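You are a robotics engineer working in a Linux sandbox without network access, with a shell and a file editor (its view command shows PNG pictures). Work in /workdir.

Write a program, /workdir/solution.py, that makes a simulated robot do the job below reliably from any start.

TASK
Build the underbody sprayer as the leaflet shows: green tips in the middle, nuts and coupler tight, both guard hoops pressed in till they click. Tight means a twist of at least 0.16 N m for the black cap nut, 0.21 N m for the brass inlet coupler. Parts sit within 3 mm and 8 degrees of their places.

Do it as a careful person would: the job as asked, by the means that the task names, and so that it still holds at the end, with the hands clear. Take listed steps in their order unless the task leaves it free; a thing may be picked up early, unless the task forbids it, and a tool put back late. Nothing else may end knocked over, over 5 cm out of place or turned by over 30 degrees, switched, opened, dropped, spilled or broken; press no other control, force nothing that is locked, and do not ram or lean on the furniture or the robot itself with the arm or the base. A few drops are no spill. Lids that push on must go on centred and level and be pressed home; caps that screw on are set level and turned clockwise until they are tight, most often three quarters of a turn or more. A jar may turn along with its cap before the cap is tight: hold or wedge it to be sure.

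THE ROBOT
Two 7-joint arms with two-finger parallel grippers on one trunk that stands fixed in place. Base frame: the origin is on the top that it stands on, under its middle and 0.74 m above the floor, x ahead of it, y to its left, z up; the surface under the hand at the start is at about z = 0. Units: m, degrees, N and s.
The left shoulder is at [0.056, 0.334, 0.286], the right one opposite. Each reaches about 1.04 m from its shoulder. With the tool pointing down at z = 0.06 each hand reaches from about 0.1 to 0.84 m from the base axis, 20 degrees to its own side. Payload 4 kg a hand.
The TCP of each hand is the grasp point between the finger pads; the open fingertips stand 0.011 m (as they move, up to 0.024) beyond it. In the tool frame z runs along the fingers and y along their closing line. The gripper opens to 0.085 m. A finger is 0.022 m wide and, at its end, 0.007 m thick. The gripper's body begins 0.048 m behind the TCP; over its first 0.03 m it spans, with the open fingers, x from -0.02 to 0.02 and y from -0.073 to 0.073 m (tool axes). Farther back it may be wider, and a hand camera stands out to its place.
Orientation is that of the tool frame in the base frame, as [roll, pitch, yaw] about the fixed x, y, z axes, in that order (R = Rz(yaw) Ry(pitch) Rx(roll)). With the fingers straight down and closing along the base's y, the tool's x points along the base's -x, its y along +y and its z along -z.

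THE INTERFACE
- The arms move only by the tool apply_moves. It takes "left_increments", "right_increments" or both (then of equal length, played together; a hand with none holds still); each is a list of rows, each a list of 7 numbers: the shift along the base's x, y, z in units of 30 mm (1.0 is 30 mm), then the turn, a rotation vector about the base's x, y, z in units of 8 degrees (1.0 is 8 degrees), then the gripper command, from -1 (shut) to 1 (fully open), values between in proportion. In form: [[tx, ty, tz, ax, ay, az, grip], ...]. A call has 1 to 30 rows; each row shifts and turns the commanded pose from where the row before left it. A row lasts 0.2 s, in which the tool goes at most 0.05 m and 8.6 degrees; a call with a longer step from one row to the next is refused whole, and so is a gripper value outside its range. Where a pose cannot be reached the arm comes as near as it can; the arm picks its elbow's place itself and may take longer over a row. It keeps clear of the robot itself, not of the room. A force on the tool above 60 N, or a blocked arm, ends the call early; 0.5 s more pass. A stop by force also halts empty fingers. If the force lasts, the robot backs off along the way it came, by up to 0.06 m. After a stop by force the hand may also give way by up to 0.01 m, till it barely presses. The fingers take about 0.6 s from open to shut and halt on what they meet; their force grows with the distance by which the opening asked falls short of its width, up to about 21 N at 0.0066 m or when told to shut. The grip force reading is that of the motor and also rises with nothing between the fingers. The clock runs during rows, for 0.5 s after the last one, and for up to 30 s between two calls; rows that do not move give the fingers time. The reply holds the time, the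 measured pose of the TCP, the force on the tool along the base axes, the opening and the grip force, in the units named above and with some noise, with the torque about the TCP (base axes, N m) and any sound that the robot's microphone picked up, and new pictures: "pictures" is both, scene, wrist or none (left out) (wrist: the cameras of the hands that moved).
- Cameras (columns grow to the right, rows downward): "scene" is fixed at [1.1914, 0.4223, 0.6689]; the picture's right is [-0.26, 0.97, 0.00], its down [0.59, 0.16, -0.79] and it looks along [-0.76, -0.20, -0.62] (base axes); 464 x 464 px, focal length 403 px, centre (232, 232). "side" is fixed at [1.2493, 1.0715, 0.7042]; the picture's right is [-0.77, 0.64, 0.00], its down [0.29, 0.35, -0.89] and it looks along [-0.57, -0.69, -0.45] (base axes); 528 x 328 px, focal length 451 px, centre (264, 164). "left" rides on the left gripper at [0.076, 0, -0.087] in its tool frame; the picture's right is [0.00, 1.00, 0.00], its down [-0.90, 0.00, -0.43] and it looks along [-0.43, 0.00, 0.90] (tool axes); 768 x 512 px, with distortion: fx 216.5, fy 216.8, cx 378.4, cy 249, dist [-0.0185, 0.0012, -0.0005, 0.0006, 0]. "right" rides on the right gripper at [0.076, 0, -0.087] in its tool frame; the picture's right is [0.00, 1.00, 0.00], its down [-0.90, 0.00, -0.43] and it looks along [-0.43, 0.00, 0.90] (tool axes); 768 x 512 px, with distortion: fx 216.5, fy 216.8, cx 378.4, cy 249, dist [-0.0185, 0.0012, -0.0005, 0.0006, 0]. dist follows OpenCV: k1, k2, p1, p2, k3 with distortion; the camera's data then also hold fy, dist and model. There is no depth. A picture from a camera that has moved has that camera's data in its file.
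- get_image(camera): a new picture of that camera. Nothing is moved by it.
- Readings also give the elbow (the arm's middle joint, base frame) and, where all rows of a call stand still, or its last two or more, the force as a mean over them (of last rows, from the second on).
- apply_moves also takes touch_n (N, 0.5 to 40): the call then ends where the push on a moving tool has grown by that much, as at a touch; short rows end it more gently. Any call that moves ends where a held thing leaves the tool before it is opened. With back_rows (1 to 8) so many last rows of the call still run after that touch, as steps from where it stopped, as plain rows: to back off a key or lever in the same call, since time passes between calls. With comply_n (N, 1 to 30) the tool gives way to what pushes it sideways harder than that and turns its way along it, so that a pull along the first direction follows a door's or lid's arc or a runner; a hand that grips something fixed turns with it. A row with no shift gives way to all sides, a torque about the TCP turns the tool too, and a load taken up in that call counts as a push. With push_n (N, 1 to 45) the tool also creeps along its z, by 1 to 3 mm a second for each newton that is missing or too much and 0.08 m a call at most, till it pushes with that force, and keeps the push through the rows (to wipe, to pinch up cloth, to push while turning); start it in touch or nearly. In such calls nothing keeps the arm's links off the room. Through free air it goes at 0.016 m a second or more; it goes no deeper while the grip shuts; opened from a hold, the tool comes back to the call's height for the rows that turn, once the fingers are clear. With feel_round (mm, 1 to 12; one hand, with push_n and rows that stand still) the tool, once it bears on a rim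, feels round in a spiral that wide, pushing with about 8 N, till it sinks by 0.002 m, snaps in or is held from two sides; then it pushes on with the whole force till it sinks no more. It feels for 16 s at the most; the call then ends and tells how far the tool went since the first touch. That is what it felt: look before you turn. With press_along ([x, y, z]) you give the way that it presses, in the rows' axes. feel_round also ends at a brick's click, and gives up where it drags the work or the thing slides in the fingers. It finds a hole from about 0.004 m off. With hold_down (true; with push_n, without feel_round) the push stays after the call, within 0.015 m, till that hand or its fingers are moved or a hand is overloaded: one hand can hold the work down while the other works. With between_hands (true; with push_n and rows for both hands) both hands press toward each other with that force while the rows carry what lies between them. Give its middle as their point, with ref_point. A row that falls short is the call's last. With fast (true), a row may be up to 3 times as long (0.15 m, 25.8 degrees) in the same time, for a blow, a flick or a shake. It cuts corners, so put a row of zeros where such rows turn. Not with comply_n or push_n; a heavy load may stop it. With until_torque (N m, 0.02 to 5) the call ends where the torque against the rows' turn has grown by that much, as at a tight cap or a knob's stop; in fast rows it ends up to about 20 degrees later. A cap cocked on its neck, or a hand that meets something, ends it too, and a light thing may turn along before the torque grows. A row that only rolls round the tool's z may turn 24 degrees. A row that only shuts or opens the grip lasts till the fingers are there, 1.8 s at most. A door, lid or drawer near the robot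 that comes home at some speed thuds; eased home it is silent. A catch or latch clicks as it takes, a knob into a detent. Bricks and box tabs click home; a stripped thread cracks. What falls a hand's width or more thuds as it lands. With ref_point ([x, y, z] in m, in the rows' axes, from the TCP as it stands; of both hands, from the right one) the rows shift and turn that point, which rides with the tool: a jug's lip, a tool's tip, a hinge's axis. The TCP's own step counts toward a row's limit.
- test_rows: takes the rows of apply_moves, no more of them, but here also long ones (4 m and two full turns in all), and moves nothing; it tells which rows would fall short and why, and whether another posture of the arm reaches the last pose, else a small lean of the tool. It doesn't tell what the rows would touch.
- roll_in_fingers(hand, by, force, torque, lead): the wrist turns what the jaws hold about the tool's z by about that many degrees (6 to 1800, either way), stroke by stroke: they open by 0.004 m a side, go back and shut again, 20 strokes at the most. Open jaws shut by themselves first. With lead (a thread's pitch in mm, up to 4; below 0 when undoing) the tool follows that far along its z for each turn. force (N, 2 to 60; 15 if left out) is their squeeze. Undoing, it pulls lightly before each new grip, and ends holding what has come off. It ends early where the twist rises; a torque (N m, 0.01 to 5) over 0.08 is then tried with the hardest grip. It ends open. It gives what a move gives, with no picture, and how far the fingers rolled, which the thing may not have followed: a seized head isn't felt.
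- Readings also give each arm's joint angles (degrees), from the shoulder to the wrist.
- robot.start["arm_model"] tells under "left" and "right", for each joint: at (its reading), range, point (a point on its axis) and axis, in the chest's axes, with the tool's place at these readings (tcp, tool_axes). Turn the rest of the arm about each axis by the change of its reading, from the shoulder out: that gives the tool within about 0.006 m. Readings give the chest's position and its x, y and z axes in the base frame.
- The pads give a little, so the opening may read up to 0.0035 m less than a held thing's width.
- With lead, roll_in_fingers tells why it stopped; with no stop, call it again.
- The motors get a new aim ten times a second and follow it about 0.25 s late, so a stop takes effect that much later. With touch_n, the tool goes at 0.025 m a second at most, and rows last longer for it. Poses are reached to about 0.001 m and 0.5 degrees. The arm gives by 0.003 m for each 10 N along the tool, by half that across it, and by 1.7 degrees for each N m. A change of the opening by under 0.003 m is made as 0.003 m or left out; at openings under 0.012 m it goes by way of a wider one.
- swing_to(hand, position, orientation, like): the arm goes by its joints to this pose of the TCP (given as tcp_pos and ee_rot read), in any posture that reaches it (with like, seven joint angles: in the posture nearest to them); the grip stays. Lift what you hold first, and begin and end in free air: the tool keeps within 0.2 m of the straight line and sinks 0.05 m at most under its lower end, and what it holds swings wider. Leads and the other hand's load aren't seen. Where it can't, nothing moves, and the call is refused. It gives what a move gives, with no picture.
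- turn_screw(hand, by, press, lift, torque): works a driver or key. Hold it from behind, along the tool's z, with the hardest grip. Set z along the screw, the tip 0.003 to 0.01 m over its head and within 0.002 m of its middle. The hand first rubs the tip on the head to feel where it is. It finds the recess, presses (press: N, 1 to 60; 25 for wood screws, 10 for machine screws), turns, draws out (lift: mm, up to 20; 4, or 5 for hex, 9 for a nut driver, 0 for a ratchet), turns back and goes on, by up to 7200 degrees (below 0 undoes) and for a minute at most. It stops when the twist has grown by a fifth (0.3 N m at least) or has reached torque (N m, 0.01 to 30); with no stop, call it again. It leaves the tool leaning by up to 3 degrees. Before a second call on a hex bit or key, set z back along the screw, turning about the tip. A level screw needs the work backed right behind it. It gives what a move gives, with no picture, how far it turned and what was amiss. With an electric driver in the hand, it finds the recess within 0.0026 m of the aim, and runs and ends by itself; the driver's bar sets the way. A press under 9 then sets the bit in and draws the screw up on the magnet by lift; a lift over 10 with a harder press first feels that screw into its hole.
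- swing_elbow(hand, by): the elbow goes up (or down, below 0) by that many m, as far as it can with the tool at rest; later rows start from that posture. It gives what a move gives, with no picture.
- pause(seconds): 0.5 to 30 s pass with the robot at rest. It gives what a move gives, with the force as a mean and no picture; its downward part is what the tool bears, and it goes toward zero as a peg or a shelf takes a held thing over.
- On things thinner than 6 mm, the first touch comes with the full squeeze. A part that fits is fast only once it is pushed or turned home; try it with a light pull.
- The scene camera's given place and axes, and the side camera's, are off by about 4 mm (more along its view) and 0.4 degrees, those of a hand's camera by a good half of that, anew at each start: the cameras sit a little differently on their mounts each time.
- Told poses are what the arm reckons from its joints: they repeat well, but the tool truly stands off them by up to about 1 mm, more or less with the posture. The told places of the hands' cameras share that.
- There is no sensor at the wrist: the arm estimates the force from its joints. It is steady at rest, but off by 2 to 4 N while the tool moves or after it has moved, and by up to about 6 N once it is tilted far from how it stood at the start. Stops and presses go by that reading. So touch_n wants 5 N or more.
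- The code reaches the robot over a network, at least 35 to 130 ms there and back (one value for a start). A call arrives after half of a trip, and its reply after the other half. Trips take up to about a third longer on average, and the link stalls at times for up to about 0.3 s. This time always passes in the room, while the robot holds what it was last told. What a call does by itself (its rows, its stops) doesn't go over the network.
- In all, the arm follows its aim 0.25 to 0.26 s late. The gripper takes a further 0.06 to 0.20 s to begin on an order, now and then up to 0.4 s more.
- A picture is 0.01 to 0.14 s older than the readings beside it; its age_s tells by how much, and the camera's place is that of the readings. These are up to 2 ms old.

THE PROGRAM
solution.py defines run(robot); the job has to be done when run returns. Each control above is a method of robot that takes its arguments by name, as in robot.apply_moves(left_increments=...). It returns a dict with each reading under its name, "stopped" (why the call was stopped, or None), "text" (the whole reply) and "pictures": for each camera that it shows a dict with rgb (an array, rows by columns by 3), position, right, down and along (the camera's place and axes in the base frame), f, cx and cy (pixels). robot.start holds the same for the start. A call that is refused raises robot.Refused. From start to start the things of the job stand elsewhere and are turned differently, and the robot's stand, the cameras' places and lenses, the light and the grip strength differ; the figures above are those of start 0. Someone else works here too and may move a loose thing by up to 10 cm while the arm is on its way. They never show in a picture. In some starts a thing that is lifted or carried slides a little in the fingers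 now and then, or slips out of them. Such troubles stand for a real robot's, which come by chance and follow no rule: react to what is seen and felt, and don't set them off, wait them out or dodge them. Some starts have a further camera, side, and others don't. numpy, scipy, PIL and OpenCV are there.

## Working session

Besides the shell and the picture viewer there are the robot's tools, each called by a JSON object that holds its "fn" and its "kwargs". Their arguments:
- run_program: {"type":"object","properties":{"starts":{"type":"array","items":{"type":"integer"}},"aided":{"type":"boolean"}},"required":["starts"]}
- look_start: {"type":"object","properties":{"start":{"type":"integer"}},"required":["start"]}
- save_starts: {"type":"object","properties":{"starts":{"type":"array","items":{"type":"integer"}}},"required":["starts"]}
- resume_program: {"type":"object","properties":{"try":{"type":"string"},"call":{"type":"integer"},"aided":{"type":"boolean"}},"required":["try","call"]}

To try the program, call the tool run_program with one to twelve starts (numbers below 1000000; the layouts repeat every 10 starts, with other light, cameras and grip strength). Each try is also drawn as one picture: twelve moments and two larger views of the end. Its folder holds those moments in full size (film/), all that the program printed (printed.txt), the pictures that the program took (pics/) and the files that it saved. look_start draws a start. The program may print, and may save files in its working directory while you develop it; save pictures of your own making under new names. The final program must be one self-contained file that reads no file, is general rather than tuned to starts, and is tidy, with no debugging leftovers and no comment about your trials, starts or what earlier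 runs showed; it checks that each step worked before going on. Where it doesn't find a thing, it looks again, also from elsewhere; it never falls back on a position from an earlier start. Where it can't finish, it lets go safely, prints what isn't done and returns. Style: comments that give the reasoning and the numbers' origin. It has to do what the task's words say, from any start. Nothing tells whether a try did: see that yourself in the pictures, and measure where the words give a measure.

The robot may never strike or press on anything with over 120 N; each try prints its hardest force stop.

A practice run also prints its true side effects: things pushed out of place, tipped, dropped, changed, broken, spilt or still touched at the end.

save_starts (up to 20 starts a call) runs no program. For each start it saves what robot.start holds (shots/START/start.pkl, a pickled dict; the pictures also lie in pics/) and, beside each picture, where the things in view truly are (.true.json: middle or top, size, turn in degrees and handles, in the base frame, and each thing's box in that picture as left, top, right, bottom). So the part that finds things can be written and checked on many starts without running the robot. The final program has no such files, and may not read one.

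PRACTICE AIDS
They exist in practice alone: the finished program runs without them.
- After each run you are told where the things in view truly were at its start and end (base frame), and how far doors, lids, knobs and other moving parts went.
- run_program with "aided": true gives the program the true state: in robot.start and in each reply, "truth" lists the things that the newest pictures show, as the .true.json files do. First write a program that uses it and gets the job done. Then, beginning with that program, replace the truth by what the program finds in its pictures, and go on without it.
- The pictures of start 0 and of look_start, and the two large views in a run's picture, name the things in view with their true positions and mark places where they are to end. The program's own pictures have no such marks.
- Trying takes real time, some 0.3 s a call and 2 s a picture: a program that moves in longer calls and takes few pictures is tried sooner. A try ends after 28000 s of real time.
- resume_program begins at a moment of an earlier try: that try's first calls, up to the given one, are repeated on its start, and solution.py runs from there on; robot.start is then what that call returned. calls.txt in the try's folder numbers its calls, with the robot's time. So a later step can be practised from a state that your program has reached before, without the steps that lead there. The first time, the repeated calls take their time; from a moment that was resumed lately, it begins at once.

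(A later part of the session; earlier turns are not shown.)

```bash
cd /workdir && cat src/3_fixtures.py src/4_parts.py
```

```text
# ---------------------------------------------------------------- bar, tray, leaflet and table

# Each has its own frame on the table; the sizes are measured in the hand camera's pictures.
PORTS = [(-132, -12), (-46, -12), (46, -12), (132, -12), (0, 46)]   # the last is the inlet
PORT_TOP, SOCKET_TOP, FOOT_X, SOCKET_Y = 78, 44, 178, 45
BORE, BORE_FROM_ABOVE = 7.95, 8.45   # where a port's rim turns bright; its chamfer is dark from above
SOCKETS = [(x, y) for x in (-FOOT_X, FOOT_X) for y in (-SOCKET_Y, SOCKET_Y)]
TRAY_HALF, TRAY_FLOOR, RIM_TOP = (90, 135), 4, 12   # inside the rim
STRAINER_RINGS = [(58, y) for y in (-104, -52, 0, 52, 104)]
TIP_RINGS = [(2, y) for y in (-52, 0, 52, 104)]


def ring_edge(x, y, z, radius):
    """An edge is a list of rows: point, normal toward its bright side, 1 if a wall is below."""
    normals = circle(count=20)
    return np.c_[(radius * normals + [x, y, z]) * MM, normals, np.zeros(20)]


def box_edge(half, z, wall):
    rows = []
    for axis, sign in (0, 1), (0, -1), (1, 1), (1, -1):
        normal, side = sign * np.eye(3)[axis], np.eye(3)[1 - axis]
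        for along in np.linspace(-0.85, 0.85, int(half[1 - axis] / 6) + 4) * half[1 - axis]:
            rows.append([*(normal * half[axis] + side * along + z * UP) * MM, *normal, wall])
    return np.array(rows)


def round_box(half, count=5):
    steps = np.linspace(-0.8, 0.8, count)
    return ([(sign * half[0], t * half[1]) for sign in (-1, 1) for t in steps]
            + [(t * half[0], sign * half[1]) for sign in (-1, 1) for t in steps])


# Patterns list colour, height, weight and points; edges serve for the fine fit.
BAR_PATTERN = [
    ('black', 30, 1, [(x, y) for x in (-FOOT_X, FOOT_X) for y in (-58, -40, 12, 35, 58)]),
    ('grey', 50, 1, [(x, -12) for x in (-105, -75, -15, 15, 75, 105)] + [(0, 10), (0, 22)] * 2),
    ('brass', 70, 0.3, PORTS),
    ('wood', 0, 1, [(x, y) for x in (-120, -70, 70, 120) for y in (-55, 35)] + [(0, -55)] * 3),
]
FOOT_EDGES = np.vstack([ring_edge(0, y, SOCKET_TOP - 0.7, 5.85) for y in (-SOCKET_Y, SOCKET_Y)]
                       + [box_edge((12.8, 65.7), 30, 1)])
FEET_EDGES = np.vstack([FOOT_EDGES + x * MM * np.eye(7)[0] for x in (-FOOT_X, FOOT_X)])
TRAY_PATTERN = [('wood', 0, 1, round_box((100, 145))), ('wood', 0, -1, round_box((88, 133))),
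                ('grey', 4, 0.5, round_box((30, 110)))]
TRAY_EDGES = np.vstack([box_edge(TRAY_HALF, RIM_TOP, 0)]
                       + [ring_edge(x, y, 15.6, 7.75) for x, y in STRAINER_RINGS]
                       + [ring_edge(x, y, 11.3, 4.3) for x, y in TIP_RINGS])
# The leaflet's frame is at the middle of its front edge; it leans back by half of its height.
LEAFLET_HALF, LEAFLET_TOP = 213, 270
LEAFLET_PATTERN = [
    ('grey', 0, 1, [(x, 9) for x in range(-200, 201, 50)]),
    ('grey', 100, 0.5, [(x, 50) for x in range(-200, 201, 50)]),
    ('wood', 0, 1, [(x, -9) for x in range(-200, 201, 50)] + [(-224, 6), (224, 6)] * 2),
]


def matches(views, pattern, yaws):
    """Maps of how well a pattern agrees with the pictures at each cell, and at which yaw."""
    border = 80
    maps = [np.pad(weight * level_map(views, colour, height * MM), border)
            for colour, height, weight, _ in pattern]
    maps = [cv2.GaussianBlur(level, (0, 0), 1) for level in maps]
    best, best_yaw = np.full(MAP.shape[:2], -np.inf), np.zeros(MAP.shape[:2])
    for yaw in yaws:
        total = np.zeros(MAP.shape[:2], np.float32)
        for level, (*_, points) in zip(maps, pattern):
            shifts = placed(np.pad(points, ((0, 0), (0, 1))) * MM, (0, 0, yaw))[:, :2]
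            for i, j in np.round(shifts / CELL).astype(int) + border:
                total += level[i:i + len(MAP_X), j:j + len(MAP_Y)]
        best_yaw[total > best] = yaw
        best = np.maximum(best, total)
    return best / sum(max(weight, 0) * len(points) for _, _, weight, points in pattern), best_yaw


def search(views, pattern):
    """The place (x, y, yaw) where a pattern agrees best."""
    score, yaw = matches(views, pattern, range(-180, 180, 2))
    cell = np.unravel_index(score.argmax(), score.shape)
    return np.r_[MAP[cell], yaw[cell]]


def trace(view, edges, place, reach):
    """Looks for the steepest rise in brightness within `reach` pixels across each edge point."""
    points, normals = placed(edges[:, :3], place), placed(edges[:, 3:6], (0, 0, place[2]))
    pixels = view.project(points)
    across = (view.project(points + np.cross(UP, normals) * 1e-4) - pixels)[:, ::-1] * [1, -1]
    across *= np.sign(((view.project(points + normals * 1e-4) - pixels) * across).sum(1))[:, None]
    across /= np.linalg.norm(across, axis=1)[:, None] + 1e-12
    rays = points - view.eye
    distance = np.linalg.norm(rays, axis=1)
    usable = (view.sees(points) & (distance < 0.42) & (rays[:, 2] < -0.55 * distance)
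              & ((edges[:, 6] == 0) | ((rays * normals).sum(1) > 0.03 * distance)))
    steps = np.arange(-reach - 1, reach + 1.1, 0.25)
    line = view.sample(view.light, pixels[:, None] + steps[:, None] * across[:, None])
    rise = line[:, 4:] - line[:, :-4]
    near_peak = np.clip(rise.argmax(1), 2, rise.shape[1] - 3)[:, None] + np.arange(-2, 3)
    weight = np.maximum(np.take_along_axis(rise, near_peak, 1), 0) ** 2 + 1e-12
    offset = (weight * steps[2:-2][near_peak]).sum(1) / weight.sum(1)
    found = usable & (rise.max(1) > 0.045)
    return edges[found, :3], (pixels + offset[:, None] * across)[found], across[found], usable.sum()


def fit_edges(views, edges, place, mount=(), reaches=(6, 4, 2.5, 1.5)):
    """Refines a place and, if a guess for it is given, the camera's mount as well.

    Returns the place, the mount and the share of the edges that lie where they should.
    """
    def aim(values):
        for view, shift in zip(views, values[9:].reshape(-1, 3)):
            view.aim(values[3:9], shift * MM)

    def misfit(values):
        aim(values)
        errors = []
        for view, (points, pixels, across, _) in zip(views, traces):
            seen = view.project(placed(points, values[:3] * scale))
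            errors.append(((seen - pixels) * across).sum(1) / 0.5)
        # What is known beforehand holds the rest: the mount is off by about 2.5 mm and 4 mrad,
        # each told pose by 0.4 mm.
        return np.concatenate(errors + [(values - known) / spread])

    scale = np.array([MM, MM, 1])
    spread = np.array([30, 30, 10] + ([2.5] * 3 + [4] * 3 + [0.4] * 3 * len(views)) * any(np.shape(mount)))
    known = np.r_[place / scale, np.zeros(len(spread) - 3)]
    values = np.r_[known[:3], mount, known[9:]]
    for reach in reaches:
        aim(values)
        traces = [trace(view, edges, values[:3] * scale, reach) for view in views]
        values = least_squares(misfit, values, loss='soft_l1', max_nfev=12, x_scale='jac').x
    close = (abs(misfit(values)[:-len(values)]) < 1.2).sum()
    return values[:3] * scale, values[3:9], close / max(sum(t[3] for t in traces), 1)


def best_fit(views, edges, place, turns=(0,), mounts=((),)):
    """An edge is only found from nearby, so several guesses round the place are refined."""
    return max((fit_edges(views, edges, place + [x * MM, y * MM, turn], mount)
                for x, y, turn, mount in product((0, -3, 3), (0, -3, 3), turns, mounts)),
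               key=lambda fit: fit[2])


def find_top(views):
    """A map of the table's top, and one of how far the bare wood reaches round each cell."""
    wood = (level_map(views, 'wood', 0) > 0.4).astype(np.uint8)
    wood = cv2.morphologyEx(wood, cv2.MORPH_OPEN, np.ones((3, 3), np.uint8))
    _, labels, stats, _ = cv2.connectedComponentsWithStats(wood)
    wood &= stats[labels, cv2.CC_STAT_AREA] > 500
    top = np.zeros_like(wood)
    cv2.fillConvexPoly(top, cv2.convexHull(cv2.findNonZero(wood)), 1)
    return top, cv2.distanceTransform(wood, cv2.DIST_L2, 5) * CELL


def in_tray(points, tray, margin=0.0):
    local = (points[..., :2] - tray[:2]) @ np.array([heading(tray[2]), heading(tray[2] + 90)]).T[:2]
    return (abs(local) < np.array(TRAY_HALF) * MM + margin).all(-1)


# ---------------------------------------------------------------- the loose parts

class Kind:
    """A sort of part. Its shape is a list of cone pieces: end, end, radius, radius, is it steel.

    The part's own z runs from its base to its top as it sits on the bar, and `middle` is the
    height of the middle of its coloured pieces. `rests` are the tilts at which it can lie still.
    """

    def __init__(self, family, colour, pieces, middle, rests):
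        self.family, self.colour, self.rests, self.middle = family, colour, rests, middle * MM
        self.name = f'{colour} {family}'
        self.ends = np.array([[a, b] for a, b, *_ in pieces]) * MM
        self.radii = np.array([piece[2:4] for piece in pieces]) * MM
        self.steel = [piece[4] for piece in pieces]
        self.rims = np.array([np.vstack([end + radius * circle(unit(ends[1] - ends[0]))
                                         for end, radius in zip(ends, radii)])
                              for ends, radii in zip(self.ends, self.radii)])
        self.size = np.linalg.norm(self.rims - self.middle * UP, axis=-1).max()


def turned(*steps):
    return [(s0 * UP, s1 * UP, r0, r1, steel) for s0, s1, r0, r1, steel in steps]


def hoop_pieces():
    """A rod of 10 mm, bent twice; the legs stand 90 mm apart along the hoop's y."""
    bend = [(0, 27 + 18 * np.cos(a), 75 + 18 * np.sin(a)) for a in np.radians([0, 30, 60, 90])]
    half = np.array([(0, 45, 0)] + bend)
    path = np.vstack([half, half[::-1] * [1, -1, 1]])
    return [(a, b, 5, 5, False) for a, b in zip(path, path[1:])]


STRAINER = turned((0, 24, 6.75, 6.75, True), (24, 31, 9.3, 9.3, False))
TIP = turned((0, 6, 3.25, 3.25, False), (6, 8.5, 9.3, 9.3, False),
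             (8.5, 20, 6.25, 6.25, False), (20, 22, 6.25, 4.5, False), (22, 22.2, 2.6, 2.6, True))
RED, BLUE = (Kind('strainer', colour, STRAINER, 27.5, (0, 83, 180)) for colour in ('red', 'blue'))
GREEN, YELLOW = (Kind('tip', colour, TIP, 11, (0, 42, 105, 180)) for colour in ('green', 'yellow'))
NUT = Kind('nut', 'black', turned((0, 25, 16, 16, False)), 12.5, (0, 90))
COUPLER = Kind('coupler', 'brass', turned((0, 25, 16, 16, False), (25, 38, 7, 7, True),
                                          (38, 52, 5.5, 5.5, True)), 12.5, (0, 90, 109))
HOOP = Kind('hoop', 'orange', hoop_pieces(), 70, (0,))
HOOP_PATTERN = [('orange', 97, 1, [(0, y) for y in (-26, -13, 0, 13, 26)]),
                ('orange', 75, 1, [(0, -45), (0, 45)]), ('orange', 45, 1, [(0, -45), (0, 45)])]


@dataclass(eq=False)
class Part:
    """A part in the room; its top leans by `tilt` toward `yaw`."""
    kind: Kind
    middle: np.ndarray
    yaw: float = 0.0
    tilt: float = 0.0
    score: float = 0.0

    @property
    def frame(self):
        ahead = heading(self.yaw)
        cos, sin = np.cos(np.radians(self.tilt)), np.sin(np.radians(self.tilt))
        return np.array([cos * ahead - sin * UP, np.cross(UP, ahead), sin * ahead + cos * UP])

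    @property
    def upright(self):
        return self.tilt == 0

    def carry(self, points):
        return (points - self.kind.middle * UP) @ self.frame + self.middle

    def at(self, height):
        return self.carry(height * UP)

    def resting(self, floor):
        lowest = self.carry(self.kind.rims)[..., 2].min()
        return replace(self, middle=self.middle + (floor - lowest) * UP)

    def rods(self):
        ends = self.carry(self.kind.ends).reshape(-1, 6)
        return np.c_[ends, self.kind.radii.max(1)]


class Patch:
    """What a view shows round a point, laid on the level through that point."""
    FINE = 4   # outlines are drawn this much finer than the cells, to place them between pixels

    def __init__(self, view, kind, centre, top):
        self.eye, self.centre = view.eye, centre
        self.cell = max(0.0008, kind.size / 55)
        self.count = int((1.25 * kind.size + 0.012) / self.cell) * 2 + 1
        steps = (np.arange(self.count) - self.count // 2) * self.cell
        points = centre + np.stack([*np.meshgrid(steps, steps), np.zeros((self.count,) * 2)], -1)
        pixels = view.project(points)
        self.known = view.sample(view.free, pixels)
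        if kind is NUT:   # the floor beyond the table's edge is as dark as a nut
            behind = self.eye + (points - self.eye) * self.eye[2] / (self.eye[2] - centre[2])
            self.known *= read_map(top, behind) > 0.99
        colour = view.sample(view.mask(kind.colour), pixels)

        # Steel has no colour of its own; it only differs from what it lies on.
        looks = np.stack([view.sample(layer, pixels) for layer in (view.u, view.v, view.light)], -1)
        ground = np.median(looks[self.known >= np.median(self.known)], 0)
        steel = ramp(np.linalg.norm((looks - ground) * [1.5, 1.5, 1], axis=-1), 0.12, 0.3)
        steel *= ramp(np.hypot(looks[..., 0], looks[..., 1]), 0.4, 0.25) * (1 - colour)
        self.seen = np.dstack([colour, steel])

    def draw(self, part):
        rays = part.carry(part.kind.rims) - self.eye
        flat = self.eye + rays * (self.centre[2] - self.eye[2]) / np.minimum(rays[..., 2:], -MM)
        cells = (flat - self.centre)[..., :2] / self.cell + self.count / 2
        corners = np.clip((cells * self.FINE - 0.5) * 16, -1e6, 1e6).round().astype(np.int32)
        canvas = np.zeros((self.count * self.FINE,) * 2 + (2,), np.uint8)
        for i in np.argsort(-np.linalg.norm(rays.mean(1), axis=1)):
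            paint = (0, 255) if part.kind.steel[i] else (255, 0)
            cv2.fillConvexPoly(canvas, cv2.convexHull(corners[i]), paint, shift=4)
        return cv2.resize(canvas, (self.count,) * 2, interpolation=cv2.INTER_AREA) / 255

    def drawn_to_colour(self, part):
        """The part, shifted so that its colour lies in the mean where that colour is seen."""
        drawn = self.draw(part)[..., 0] + 1e-9
        seen = self.seen[..., 0] * self.round(drawn, 0.008) + 1e-9
        shift = np.subtract(center_of_mass(seen), center_of_mass(drawn * self.known + 1e-9))
        return replace(part, middle=part.middle + np.r_[shift[::-1], 0] * self.cell)

    def round(self, drawn, margin):
        return self.known * cv2.dilate(drawn, np.ones((2 * round(margin / self.cell) + 1,) * 2))

    def misfit(self, part):
        return ((self.draw(part) - self.seen) * self.known[..., None] * [1, 0.6]).ravel()

    def overlap(self, part):
        """The areas of 'both' and 'either' for drawn and seen colour, up to 4 mm round the part."""
        drawn, seen = self.draw(part)[..., 0], self.seen[..., 0]
        near = self.round(drawn, 0.004)
        return (np.minimum(drawn, seen) * near).sum(), (np.maximum(drawn, seen) * near).sum()


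def agreement(part, patches):
    both, either = np.sum([patch.overlap(part) for patch in patches], 0)
    return both / (either + 10)


def fit_part(part, patches, floor, propped=False):
    """Moves a part till its outline fits best; returns the remaining misfit and the part.

    For a part that is propped on a ring or a rim, tilt and height are free as well.
    """
    def shifted(by):
        x, y, yaw, tilt, lift = np.pad(by, (0, 5 - len(by)))
        moved = replace(part, middle=part.middle + [x * MM, y * MM, 0],
                        yaw=part.yaw + yaw * turn, tilt=part.tilt + tilt * turn)
        return moved.resting(floor + lift * MM)

    def misfit(by):
        return np.concatenate([patch.misfit(shifted(by)) for patch in patches] + [stiff * by])

    turn = np.degrees(MM / part.kind.size)   # a step moves the outline by about a millimetre
    free = 5 if propped else 3 if 0 < part.tilt < 180 or part.kind is HOOP else 2
    stiff = np.array([0, 0, 0, 0.7, 1.5])[:free]
    by, errors = np.zeros(free), misfit(np.zeros(free))
    for probe in 2, 2, 1, 1, 0.5, 0.5, 0.3:
        slopes = np.array([misfit(by + probe * way) - misfit(by - probe * way)
                           for way in np.eye(free)]) / (2 * probe)
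        step = -np.linalg.solve(slopes @ slopes.T + 0.1 * np.eye(free), slopes @ errors)
        # Where outlines barely overlap the step comes out short, so longer ones are tried too.
        tries = [(by + length * step, misfit(by + length * step)) for length in (0.5, 1, 2, 4)]
        by, errors = min(tries + [(by, errors)], key=lambda pair: pair[1] @ pair[1])
    found = shifted(by)
    found.score = agreement(found, patches)
    return errors @ errors, found


def centred(part, view):
    """Shadows blur a standing nut's colour, so it is placed by the edges of its top."""
    if part.kind is NUT and part.upright:
        top = part.at(0.025)
        edges = np.vstack([ring_edge(0, 0, top[2] / MM, radius) for radius in (7, 16)])
        part.middle[:2] = fit_edges([view], edges, np.r_[top[:2], 0], reaches=(3, 2, 1.5))[0][:2]
    return part


def best_views(views, point, count):
    """The nearest views that have the point well in the picture."""
    around = point + 0.015 * circle(count=6)
    clear = [view for view in views if view.sees(around).all()]
    return sorted(clear, key=lambda view: np.linalg.norm(view.eye - point))[:count]


def identify(seen, views, top, floor, may_lean):
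    """Tries all the ways in which a part could rest so as to show its colour where it was seen."""
    kind, point = seen.kind, seen.middle
    patches = [Patch(view, kind, point, top) for view in views]
    ray = point - views[0].eye
    fits = []
    for tilt in kind.rests:
        guesses = []
        for yaw in seen.yaw + np.arange(0, 360, 30 if 0 < tilt < 180 else 360):
            guess = Part(kind, point, yaw, tilt).resting(floor)
            guess.middle = point + ray * (guess.middle[2] - point[2]) / ray[2]
            guess = patches[0].drawn_to_colour(guess)
            guesses.append((sum((patch.misfit(guess) ** 2).sum() for patch in patches), guess))
        for _, guess in sorted(guesses, key=lambda pair: pair[0])[:2]:
            # The more ways there are to fit by chance, the better a fit has to be.
            misfit, part = fit_part(guess, patches, floor)
            fits.append((misfit * (1.1 if tilt else 1), part))
            if 0 < tilt < 180 and may_lean:
                misfit, part = fit_part(part, patches, floor, propped=True)
                if abs(part.tilt - tilt) < 28 and part.tilt > 20:
                    fits.append((1.35 * misfit, part))
    return min(fits, key=lambda pair: pair[0])[1]


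def sightings(kind, views, top):
    """Guesses for parts where the views agree on their colour, the clearest first."""
    if kind is HOOP:
        maps = [(*matches(views, HOOP_PATTERN, range(0, 180, 4)), 0.074)]
    else:
        blur = 2.5 if kind in (NUT, COUPLER) else 1.2
        maps = [(cv2.GaussianBlur(level_map(views, kind.colour, z), (0, 0), blur), 0 * top, z)
                for z in ((0.03, 0.01) if kind.family == 'strainer' else (0.016,))]
    # The trunk is as black as a nut, and hides the table behind it.
    ahead = (cv2.erode(top, np.ones((5, 5))) > 0) & (MAP[..., 0] > -0.08)
    ahead &= np.hypot(np.maximum(MAP[..., 0], 0), MAP[..., 1]) > 0.08
    found = []
    for level, yaws, z in maps:
        level = level + 1e-4 * (MAP[..., 0] + MAP[..., 1] / 7).astype(np.float32)   # breaks ties
        peaks = (level == cv2.dilate(level, np.ones((7, 7)))) & (level > 0.35) & ahead
        found += [Part(kind, np.r_[xy, z], float(yaw), 0, value)
                  for xy, yaw, value in zip(MAP[peaks], yaws[peaks], level[peaks])]
    return sorted(found, key=lambda part: -part.score)


def gap(points, rods):
    """For each point its distance to the nearest rod (rows of end, end and radius)."""
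    starts, spans = rods[:, :3], rods[:, 3:6] - rods[:, :3]
    lengths = np.linalg.norm(spans, axis=1)
    ways = spans / lengths[:, None]
    along = points @ ways.T - (starts * ways).sum(1)
    square = (points ** 2).sum(1)[:, None] - 2 * points @ starts.T + (starts ** 2).sum(1)
    beside = np.sqrt(np.maximum(square - along ** 2, 0)) - rods[:, 6]
    beyond = np.maximum(-along, along - lengths)
    return np.where((beside > 0) & (beyond > 0), np.hypot(beside, beyond),
                    np.maximum(beside, beyond)).min(1)
```

```bash
cd /workdir && cat src/5_bench.py src/6_plan.py
```

```text
# ---------------------------------------------------------------- what is where

@dataclass(eq=False)
class Seat:
    """A place on the bar. A part's base meets it at `entry`, sinks to `rest` and ends at `home`."""
    kind: Kind
    spot: tuple
    entry: float
    rest: float
    home: float
    under: 'Seat' = None
    filled: bool = False   # the part is in it
    done: bool = False     # and has been seen there, screwed tight or clicked home
    turned: float = 0.0    # how far a cap has been screwed
    failures: int = 0      # of screwing or pressing


def leaflet_steps():
    """The leaflet's steps 2 to 5. The heights were felt with the parts in the fingers."""
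    strainers = [Seat(kind, spot, PORT_TOP * MM, 0.0555, 0.0555)
                 for kind, spot in zip([BLUE] * 4 + [RED], PORTS)]
    tips = [Seat(kind, under.spot, 0.0865, 0.0805, 0.0805, under)
            for kind, under in zip([YELLOW, GREEN, GREEN, YELLOW], strainers)]
    caps = [Seat(NUT, under.spot, 0.1025, 0.074, 0.0685, under) for under in tips]
    caps.append(Seat(COUPLER, PORTS[4], 0.0865, 0.071, 0.065, strainers[4]))
    hoops = [Seat(HOOP, (x, 0), SOCKET_TOP * MM, 0.032, 0.030) for x in (-FOOT_X, FOOT_X)]
    return [strainers, tips, caps, hoops]


def posts(spots, height, radius):
    return [(x, y, 0, x, y, height, radius) for x, y in spots]


# Whatever is in the hand's way is a set of rods: end, end and radius.
BAR_RODS = ([(-165, -12, 38, 165, -12, 38, 17), (0, 0, 38, 0, 60, 38, 17)]
            + [(x, -66, 17, x, 66, 17, 17) for x in (-FOOT_X, FOOT_X)]
            + posts(SOCKETS, SOCKET_TOP, 11.5) + posts(PORTS, 66, 15) + posts(PORTS, PORT_TOP, 11))
RIM = [(91.3, 136.3), (-91.3, 136.3), (-91.3, -136.3), (91.3, -136.3)]
TRAY_RODS = ([(*a, z, *b, z, 1.6) for a, b in zip(RIM, RIM[1:] + RIM) for z in (3, 7, 10.6)]
             + posts(STRAINER_RINGS, 16, 10.3) + posts(TIP_RINGS, 11.5, 6.3))
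LEAFLET_RODS = [(-LEAFLET_HALF - 5, z / 2 + 12, z, LEAFLET_HALF + 5, z / 2 + 12, z, 17)
                for z in range(10, LEAFLET_TOP, 25)]
TRUNK_RODS = posts([(0, 0)], 700, 30) + posts([(0, 0)], 120, 65) + posts([(60, 330)], 340, 52)


def placed_rods(rods, place):
    rods = np.array(rods) * MM
    return np.c_[placed(rods[:, :3], place), placed(rods[:, 3:6], place), rods[:, 6]]


class Bench:
    """What the robot knows of the things on the table."""

    def __init__(self):
        self.steps = leaflet_steps()
        self.seats = sum(self.steps, [])
        self.bar = self.tray = self.leaflet = self.top = self.room = None
        self.loose = []

    def open_seats(self):
        """What is left of the leaflet's first unfinished step."""
        left = [[seat for seat in step if not seat.done and seat.failures < 3] for step in self.steps]
        return next(filter(None, left), [])

    def read_fixtures(self, views):
        """Finds them roughly, which is enough to move about and to aim the next views."""
        self.bar = search(views, BAR_PATTERN)
        self.tray = search(views, TRAY_PATTERN)
        self.leaflet = search(views, LEAFLET_PATTERN)

    def read_parts(self, views, kinds):
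        self.top, self.room = find_top(views)
        self.loose = []
        for kind in kinds:
            wanted = sum(seat.kind is kind and not seat.filled for seat in self.seats)
            for seen in sightings(kind, views, self.top)[:4 * wanted + 12]:
                if sum(part.kind is kind for part in self.loose) == wanted:
                    break
                near = best_views(views, seen.middle, 3)
                if near and not self.known(seen):
                    part = self.identify(seen, near)
                    if part.score > (0.6 if len(near) > 1 else 0.75) and not self.known(part):
                        self.loose.append(part)

    def missing(self):
        """Whether the step at hand needs more parts of some kind than are known."""
        kinds = [seat.kind for seat in self.open_seats() if not seat.filled]
        return any(kinds.count(kind) > sum(part.kind is kind for part in self.loose) for kind in kinds)

    def identify(self, seen, views):
        near_something = gap(seen.middle[None], self.rods(without=[seen]))[0] < seen.kind.size + 0.003
        return identify(seen, views, self.top, self.ground(seen), near_something)

    def bar_edges(self):
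        bare = [seat.spot for seat in self.steps[0] if not seat.filled]
        return np.vstack([FEET_EDGES] + [ring_edge(x, y, PORT_TOP, BORE) for x, y in bare])

    def refresh(self, target, view):
        """Refits a part from straight above, and the tray and the standing parts round it."""
        if in_tray(target.middle, self.tray, 0.04):
            tray, _, share = fit_edges([view], TRAY_EDGES, self.tray, reaches=(3, 1.5))
            if share < 0.15:
                raise Trouble('the tray is not where it was')
            self.tray = tray
        for part in self.loose:
            near = part.upright and apart(part.middle, target.middle) < 0.06 and part.kind is not HOOP
            if part is target or (near and best_views([view], part.middle, 1)):
                patch = Patch(view, part.kind, part.middle, self.top)
                _, found = fit_part(part, [patch], self.ground(part))
                if found.score > 0.6 and part.upright:
                    part.middle, part.yaw = found.middle, found.yaw
                elif found.score < (0.6 if part is target else 0.2):
                    raise Trouble(f'the {part.kind.name} is not where it was')
        centred(target, view)

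    def locate(self, seat, view):
        """The part as it is to sit, placed by what a view shows of the seat itself."""
        part = self.mounted(seat)
        if seat.under:
            under = self.see_mounted(seat.under, view)
            if not under:
                seat.under.done = False
                raise Trouble(f'the {seat.under.kind.name} is not where it was')
            part.middle[:2] = under.middle[:2]
            return part
        edges = FOOT_EDGES if seat.kind is HOOP else ring_edge(0, 0, PORT_TOP, BORE_FROM_ABOVE)
        place, _, share = fit_edges([view], edges, np.r_[part.middle[:2], part.yaw])
        if share < (0.3 if seat.kind is HOOP else 0.4):
            raise Trouble(f'the seat for the {seat.kind.name} is not where it was')
        part.middle[:2], part.yaw = place[:2], place[2]
        return part

    def see_mounted(self, seat, view):
        """The part in its seat, or None if it is not seen there."""
        part = self.mounted(seat)
        _, found = fit_part(part, [Patch(view, seat.kind, part.middle, self.top)], part.at(0)[2])
        if found.score > 0.5 and apart(found.middle, part.middle) < 0.006:
            return centred(found, view)
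        return None

    def known(self, part):
        """Whether the part would lie in something that is known already."""
        point, room = (part.at(0.093), 0.02) if part.kind is HOOP else (part.middle, 0.002)
        return gap(point[None], self.rods(tray=False))[0] < room

    def floor(self, points):
        return TRAY_FLOOR * MM * in_tray(points, self.tray)

    def ground(self, part):
        """What a part rests on; the floor of the hoops' holder is as thick as the tray's."""
        return TRAY_FLOOR * MM if part.kind is HOOP else self.floor(part.middle)

    def mounted(self, seat):
        """The part as it sits in its seat."""
        base = seat.home if seat.done else seat.rest
        middle = placed([*np.multiply(seat.spot, MM), base + seat.kind.middle], self.bar)
        return Part(seat.kind, middle, self.bar[2])

    def rods(self, without=(), tray=True):
        parts = [part for part in self.loose if part not in without]
        parts += [self.mounted(seat) for seat in self.seats if seat.filled and seat not in without]
        return np.vstack([placed_rods(BAR_RODS, self.bar), placed_rods(TRUNK_RODS, (0, 0, 0)),
                          placed_rods(LEAFLET_RODS, self.leaflet)]
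                         + [placed_rods(TRAY_RODS, self.tray)] * tray
                         + [part.rods() for part in parts])

    def clearance(self, pose, balls, rods):
        """How near the hand and the forearm come to the rods, or to the surface under them."""
        wrist, elbow = wrist_and_elbow(pose)
        points = np.vstack([pose[:3] + balls[:, :3] @ rot(*pose[3:]).T,
                            np.linspace(wrist, elbow, 5)])
        room = np.minimum(gap(points, rods), points[:, 2] - self.floor(points) + MM)
        return (room - np.r_[balls[:, 3], [0.05] * 5]).min()

    def route(self, start, goal, balls):
        """The lowest clear way: straight, or up, across and down.

        A hand that leans far would pass through the forearm's line as it turns, and flip the
        wrist over; so it comes upright for a large turn.
        """
        rods, best = self.rods(), (-np.inf,)
        wanted = min([0.018] + [0.8 * self.clearance(end, balls, rods) for end in (start, goal)])
        for height in 0, 0.13, 0.17, 0.21, 0.26, 0.32, 0.4:
            way = []
            for end in start, goal:
                corner = raised(end, max(height - end[2], 0))
                if abs(start[3] - goal[3]) > 45 and np.hypot(*end[4:]) > 16:
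                    corner[4:] = 0
                if abs(corner - end).max() > 0.005:
                    way.append(within_reach(corner))
            way = [start, *way, goal]
            room = min(self.clearance(pose, balls, rods) for a, b in zip(way, way[1:])
                       for pose in np.linspace(a, b, int(np.linalg.norm(
                           (b - a) * [1, 1, 1, 0.002, 0.004, 0.004]) / 0.015) + 2))
            if room >= wanted:
                return way[1:]
            best = max(best, (room, -height, way[1:]))
        return best[2]


# ---------------------------------------------------------------- choosing grips

HOVER = 0.045   # the hand comes straight down from this much higher
TILTS = (0, 7, -7, 14, -14, 21, -21, 28)

# Standing parts: the width gripped, the fingertips' height over the base, and how much higher
# they must be for each unit of slope. That clears rings, the tray's rim and a tip's flange.
# A hoop is taken deep in the fingers, where it does not slide when pressed.
STANDING = {'strainer': (0.0186, 0.023, 0.003), 'tip': (0.0125, 0.0108, 0.007),
            'nut': (0.032, 0.009, 0.011), 'coupler': (0.032, 0.009, 0.011),
            'hoop': (0.010, 0.066, 0.0)}


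def ways_to_turn(part):
    """Lists (height and width of the grip, the tilt to set the part down at, cost).

    Fingers that lean 45 degrees one way can lean as much the other way, and so stand a part up.
    A tip needs two goes: by its flange till it rests on its stub, then by its body.
    """
    if part.kind.family == 'tip':
        flange, body = (0.00725, 0.0186), (0.0155, 0.0125)
        if part.tilt < 80:
            return [(*body, 0, 0), (*flange, 42, 8)]
        return [(*flange, 42, 0), (*flange, 105, 8)]
    hold = (part.kind.middle, STANDING[part.kind.family][0])
    return [(*hold, 0, 0), (*hold, part.kind.rests[1], 8)]


@dataclass
class Grasp:
    """How to take a part. With a goal, it is to be set down again as that, the tool at `axes`."""
    part: Part
    pose: np.ndarray
    width: float
    opening: float
    cost: float
    goal: Part = None
    axes: np.ndarray = None
    seat: Seat = None

    @property
    def balls(self):
        return hand_balls(self.opening, self.width)


def crowding(room):
    """The cost of passing things this closely; places are known to about a millimetre."""
    return max(0, 4 - room / MM) ** 2 / 4


def standing_pose(part, yaw, tilt, higher=0.0):
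    width, height, per_slope = STANDING[part.kind.family]
    tips = part.at(height + higher + per_slope * abs(np.tan(np.radians(tilt))))
    return np.r_[tips - finger_reach(width) * rot(yaw, tilt)[:, 2], yaw, tilt, 0]


def yaws_for(part):
    if part.kind is HOOP:   # the fingers shut across its top bar
        return wrap(part.yaw + np.array([-90.0, 90.0]))
    return np.arange(-170.0, 171, 10)


def seat_yaws(bench, seat, tilt):
    """The longest run of yaws at which the hand can work at a seat with this tilt."""
    part, rods = bench.mounted(seat), bench.rods(without=[seat])
    rods = rods[np.hypot(*(rods[:, :2] - part.middle[:2]).T) > 0.005]   # not the seat's own port
    width = STANDING[seat.kind.family][0]
    runs = [[]]
    for yaw in yaws_for(part):
        pose = standing_pose(part, yaw, tilt)
        if (reachable(pose) and reachable(raised(pose, HOVER))
                and bench.clearance(pose, hand_balls(width + 0.012, width), rods) > 0.005):
            runs[-1].append(yaw)
        else:
            runs.append([])
    return max(runs, key=len)


def working_range(bench, seat):
    """The tilt, and the first and the last yaw, for the longest clockwise stroke at a seat."""
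    cap, runs = seat.kind in (NUT, COUPLER), []
    for tilt in TILTS:
        yaws = seat_yaws(bench, seat, tilt)
        if len(yaws) >= (8 if cap else 1):
            runs.append((min(len(yaws), 13) - abs(tilt) / 4, tilt, yaws))
    if not runs:
        raise Trouble(f'there is no room at the seat for the {seat.kind.name}')
    _, tilt, yaws = max(runs)
    ahead = bearing(bench.mounted(seat).middle)
    if not cap:
        return tilt, *[min(yaws, key=lambda yaw: abs(yaw - ahead))] * 2
    last = np.clip(ahead - 80, yaws[0], max(yaws[0], yaws[-1] - 160))
    return tilt, min(last + 160, yaws[-1]), last


def plan_taking(bench, part, seat, like=None):
    """The best grasp of a standing part that also lets the hand put it in its seat."""
    width, rods = STANDING[part.kind.family][0], bench.rods(without=[part])
    options = []
    for tilt in TILTS:
        if not seat_yaws(bench, seat, tilt):
            continue
        for yaw, higher, spare in product(yaws_for(part), (0, 0.0025), (0.005, 0.0025)):
            pose = standing_pose(part, yaw, tilt, higher)
            cost = (0.06 * abs(tilt) + 0.006 * abs(yaw - bearing(pose)) + 300 * (higher - spare)
                    + 1.5 + (0 if like is None else 0.02 * np.linalg.norm(pose[3:] - like[3:])))
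            options.append(Grasp(part, pose, width, width + 2 * spare, cost))
    best = None
    for grasp in sorted(options, key=lambda grasp: grasp.cost):
        if best and grasp.cost > best.cost:
            break
        if reachable(grasp.pose):
            grasp.cost += crowding(bench.clearance(grasp.pose, grasp.balls, rods))
            best = grasp if not best or grasp.cost < best.cost else best
    return best


def free_spots(bench, part):
    """Bare places on the table where the arm works at ease, the handiest first.

    A part that topples may roll, so places near the table's edge are the last choice.
    """
    cells = MAP[::8, ::8][bench.room[::8, ::8] > 0.045]
    inland = read_map(cv2.distanceTransform(bench.top, cv2.DIST_L2, 5) * CELL, cells)
    spots = np.c_[cells, np.zeros(len(cells))]
    room = np.minimum(gap(spots + 0.02 * UP, bench.rods(without=[part])), 0.08)
    out = np.linalg.norm(cells - SHOULDER[:2], axis=1)
    cost = (abs(out - 0.47) - 4 * room - 3 * np.minimum(inland, 0.13)
            + 0.2 * np.linalg.norm(cells - part.middle[:2], axis=1))
    return [spots[i] for i in np.argsort(cost) if room[i] > 0.03][:60]


def plan_setting_down(bench, part, spots, tilt, lean, way, inside, balls):
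    """Where the hand, leaning by `lean`, can leave the part so that it is easy to take again."""
    rods, best = bench.rods(without=[part]), (np.inf, None, None)
    for (rank, spot), turn in product(enumerate(spots), (0, 30, -30, 60, -60, 90, -90, 115, -115)):
        cost, yaw = 0.03 * rank + 0.006 * abs(turn), bearing(spot) + turn
        if cost > best[0]:
            continue
        goal = Part(part.kind, spot, wrap(yaw + 90 - 90 * way), tilt).resting(0)
        pose = np.r_[goal.middle - rot(yaw, lean) @ inside, yaw, lean, 0]
        poses = [pose, raised(pose, HOVER)]
        if tilt:   # to stand it up from there, the hand will come from the side of its top
            poses.append(np.r_[goal.middle + 0.012 * UP, wrap(goal.yaw + 180), 48, 0])
        if all(map(reachable, poses)):
            room = min(bench.clearance(pose, balls[balls[:, 3] > 0], rods) for pose in poses)
            cost += crowding(room - 0.004)
            if cost < best[0]:
                best = cost, goal, rot(yaw, lean)
    return best


def plan_turning(bench, part, like=None):
    """The best way to take a part and set it down standing, or at least lying more handily."""
    options = []
    for (height, width, tilt, cost), way, lean in product(ways_to_turn(part), (-1, 1),
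                                                          range(-42, 61, 6)):
        end_lean = lean + way * (part.tilt - tilt)
        if not -48 <= end_lean <= 63 or (part.tilt > 150 and tilt == 0):
            continue
        # A lying part is gripped across; rolled about its axis a little, the hand reaches farther.
        for spin in (0, 8, -8, 16, -16) if 0 < part.tilt < 180 else range(0, 360, 20):
            axes = (Rotation.from_rotvec(spin * part.frame[2], degrees=True).as_matrix()
                    @ rot(part.yaw + (90 - 90 * way), lean))
            for depth, side in product((0.007, 0.005, 0.003, 0.0015), (0, -0.003, 0.003, -0.006, 0.006)):
                point = np.array([side, 0, finger_reach(width) - depth])
                pose = make_pose(part.at(height) - axes @ point, axes)
                price = (cost + 0.0005 * ((lean - 8) ** 2 + (end_lean - 8) ** 2) + 0.1 * abs(pose[5])
                         + 0.006 * abs(pose[3] - bearing(pose)) + 400 * (0.007 - depth)
                         + 150 * abs(side)
                         + (0 if like is None else 0.02 * np.linalg.norm(pose[3:] - like[3:])))
                options.append((price, pose, width, tilt, end_lean, way))

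    # The part's own wider pieces are in the fingers' way too.
    others, spots, endings, best = bench.rods(without=[part]), free_spots(bench, part), {}, None
    for price, pose, width, tilt, end_lean, way in sorted(options, key=lambda option: option[0]):
        if best and price > best.cost:
            break
        if not reachable(pose):
            continue
        rods = np.vstack([others] + [rod for rod in part.rods() if rod[6] > width / 2 + MM])
        inside = (part.middle - pose[:3]) @ rot(*pose[3:])
        cost, opening = min((price + extra + crowding(bench.clearance(
            pose, hand_balls(width + 2 * spare, width), rods) + 1.5 * MM), width + 2 * spare)
            for spare, extra in ((0.005, 0), (0.0025, 0.8)))
        if best and cost > best.cost:
            continue
        balls, key = hand_balls(width + 0.008, width), (width, tilt, end_lean, way)
        if key not in endings:
            endings[key] = plan_setting_down(bench, part, spots, tilt, end_lean, way, inside, balls)
        extra, goal, axes = endings[key]
        if goal:
            lowest = (goal.middle + (balls[:, :3] - inside) @ axes.T)[:, 2] - balls[:, 3]
            cost += extra + crowding(lowest.min() + 3.5 * MM)
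            if not best or cost < best.cost:
                best = Grasp(part, pose, width, opening, cost, goal, axes)
    return best


def plan(bench, part, seat, like=None):
    grasp = plan_taking(bench, part, seat, like) if part.upright else None
    if not grasp and part.kind is not HOOP:
        grasp = plan_turning(bench, part, like)
    return grasp and replace(grasp, seat=seat)
```

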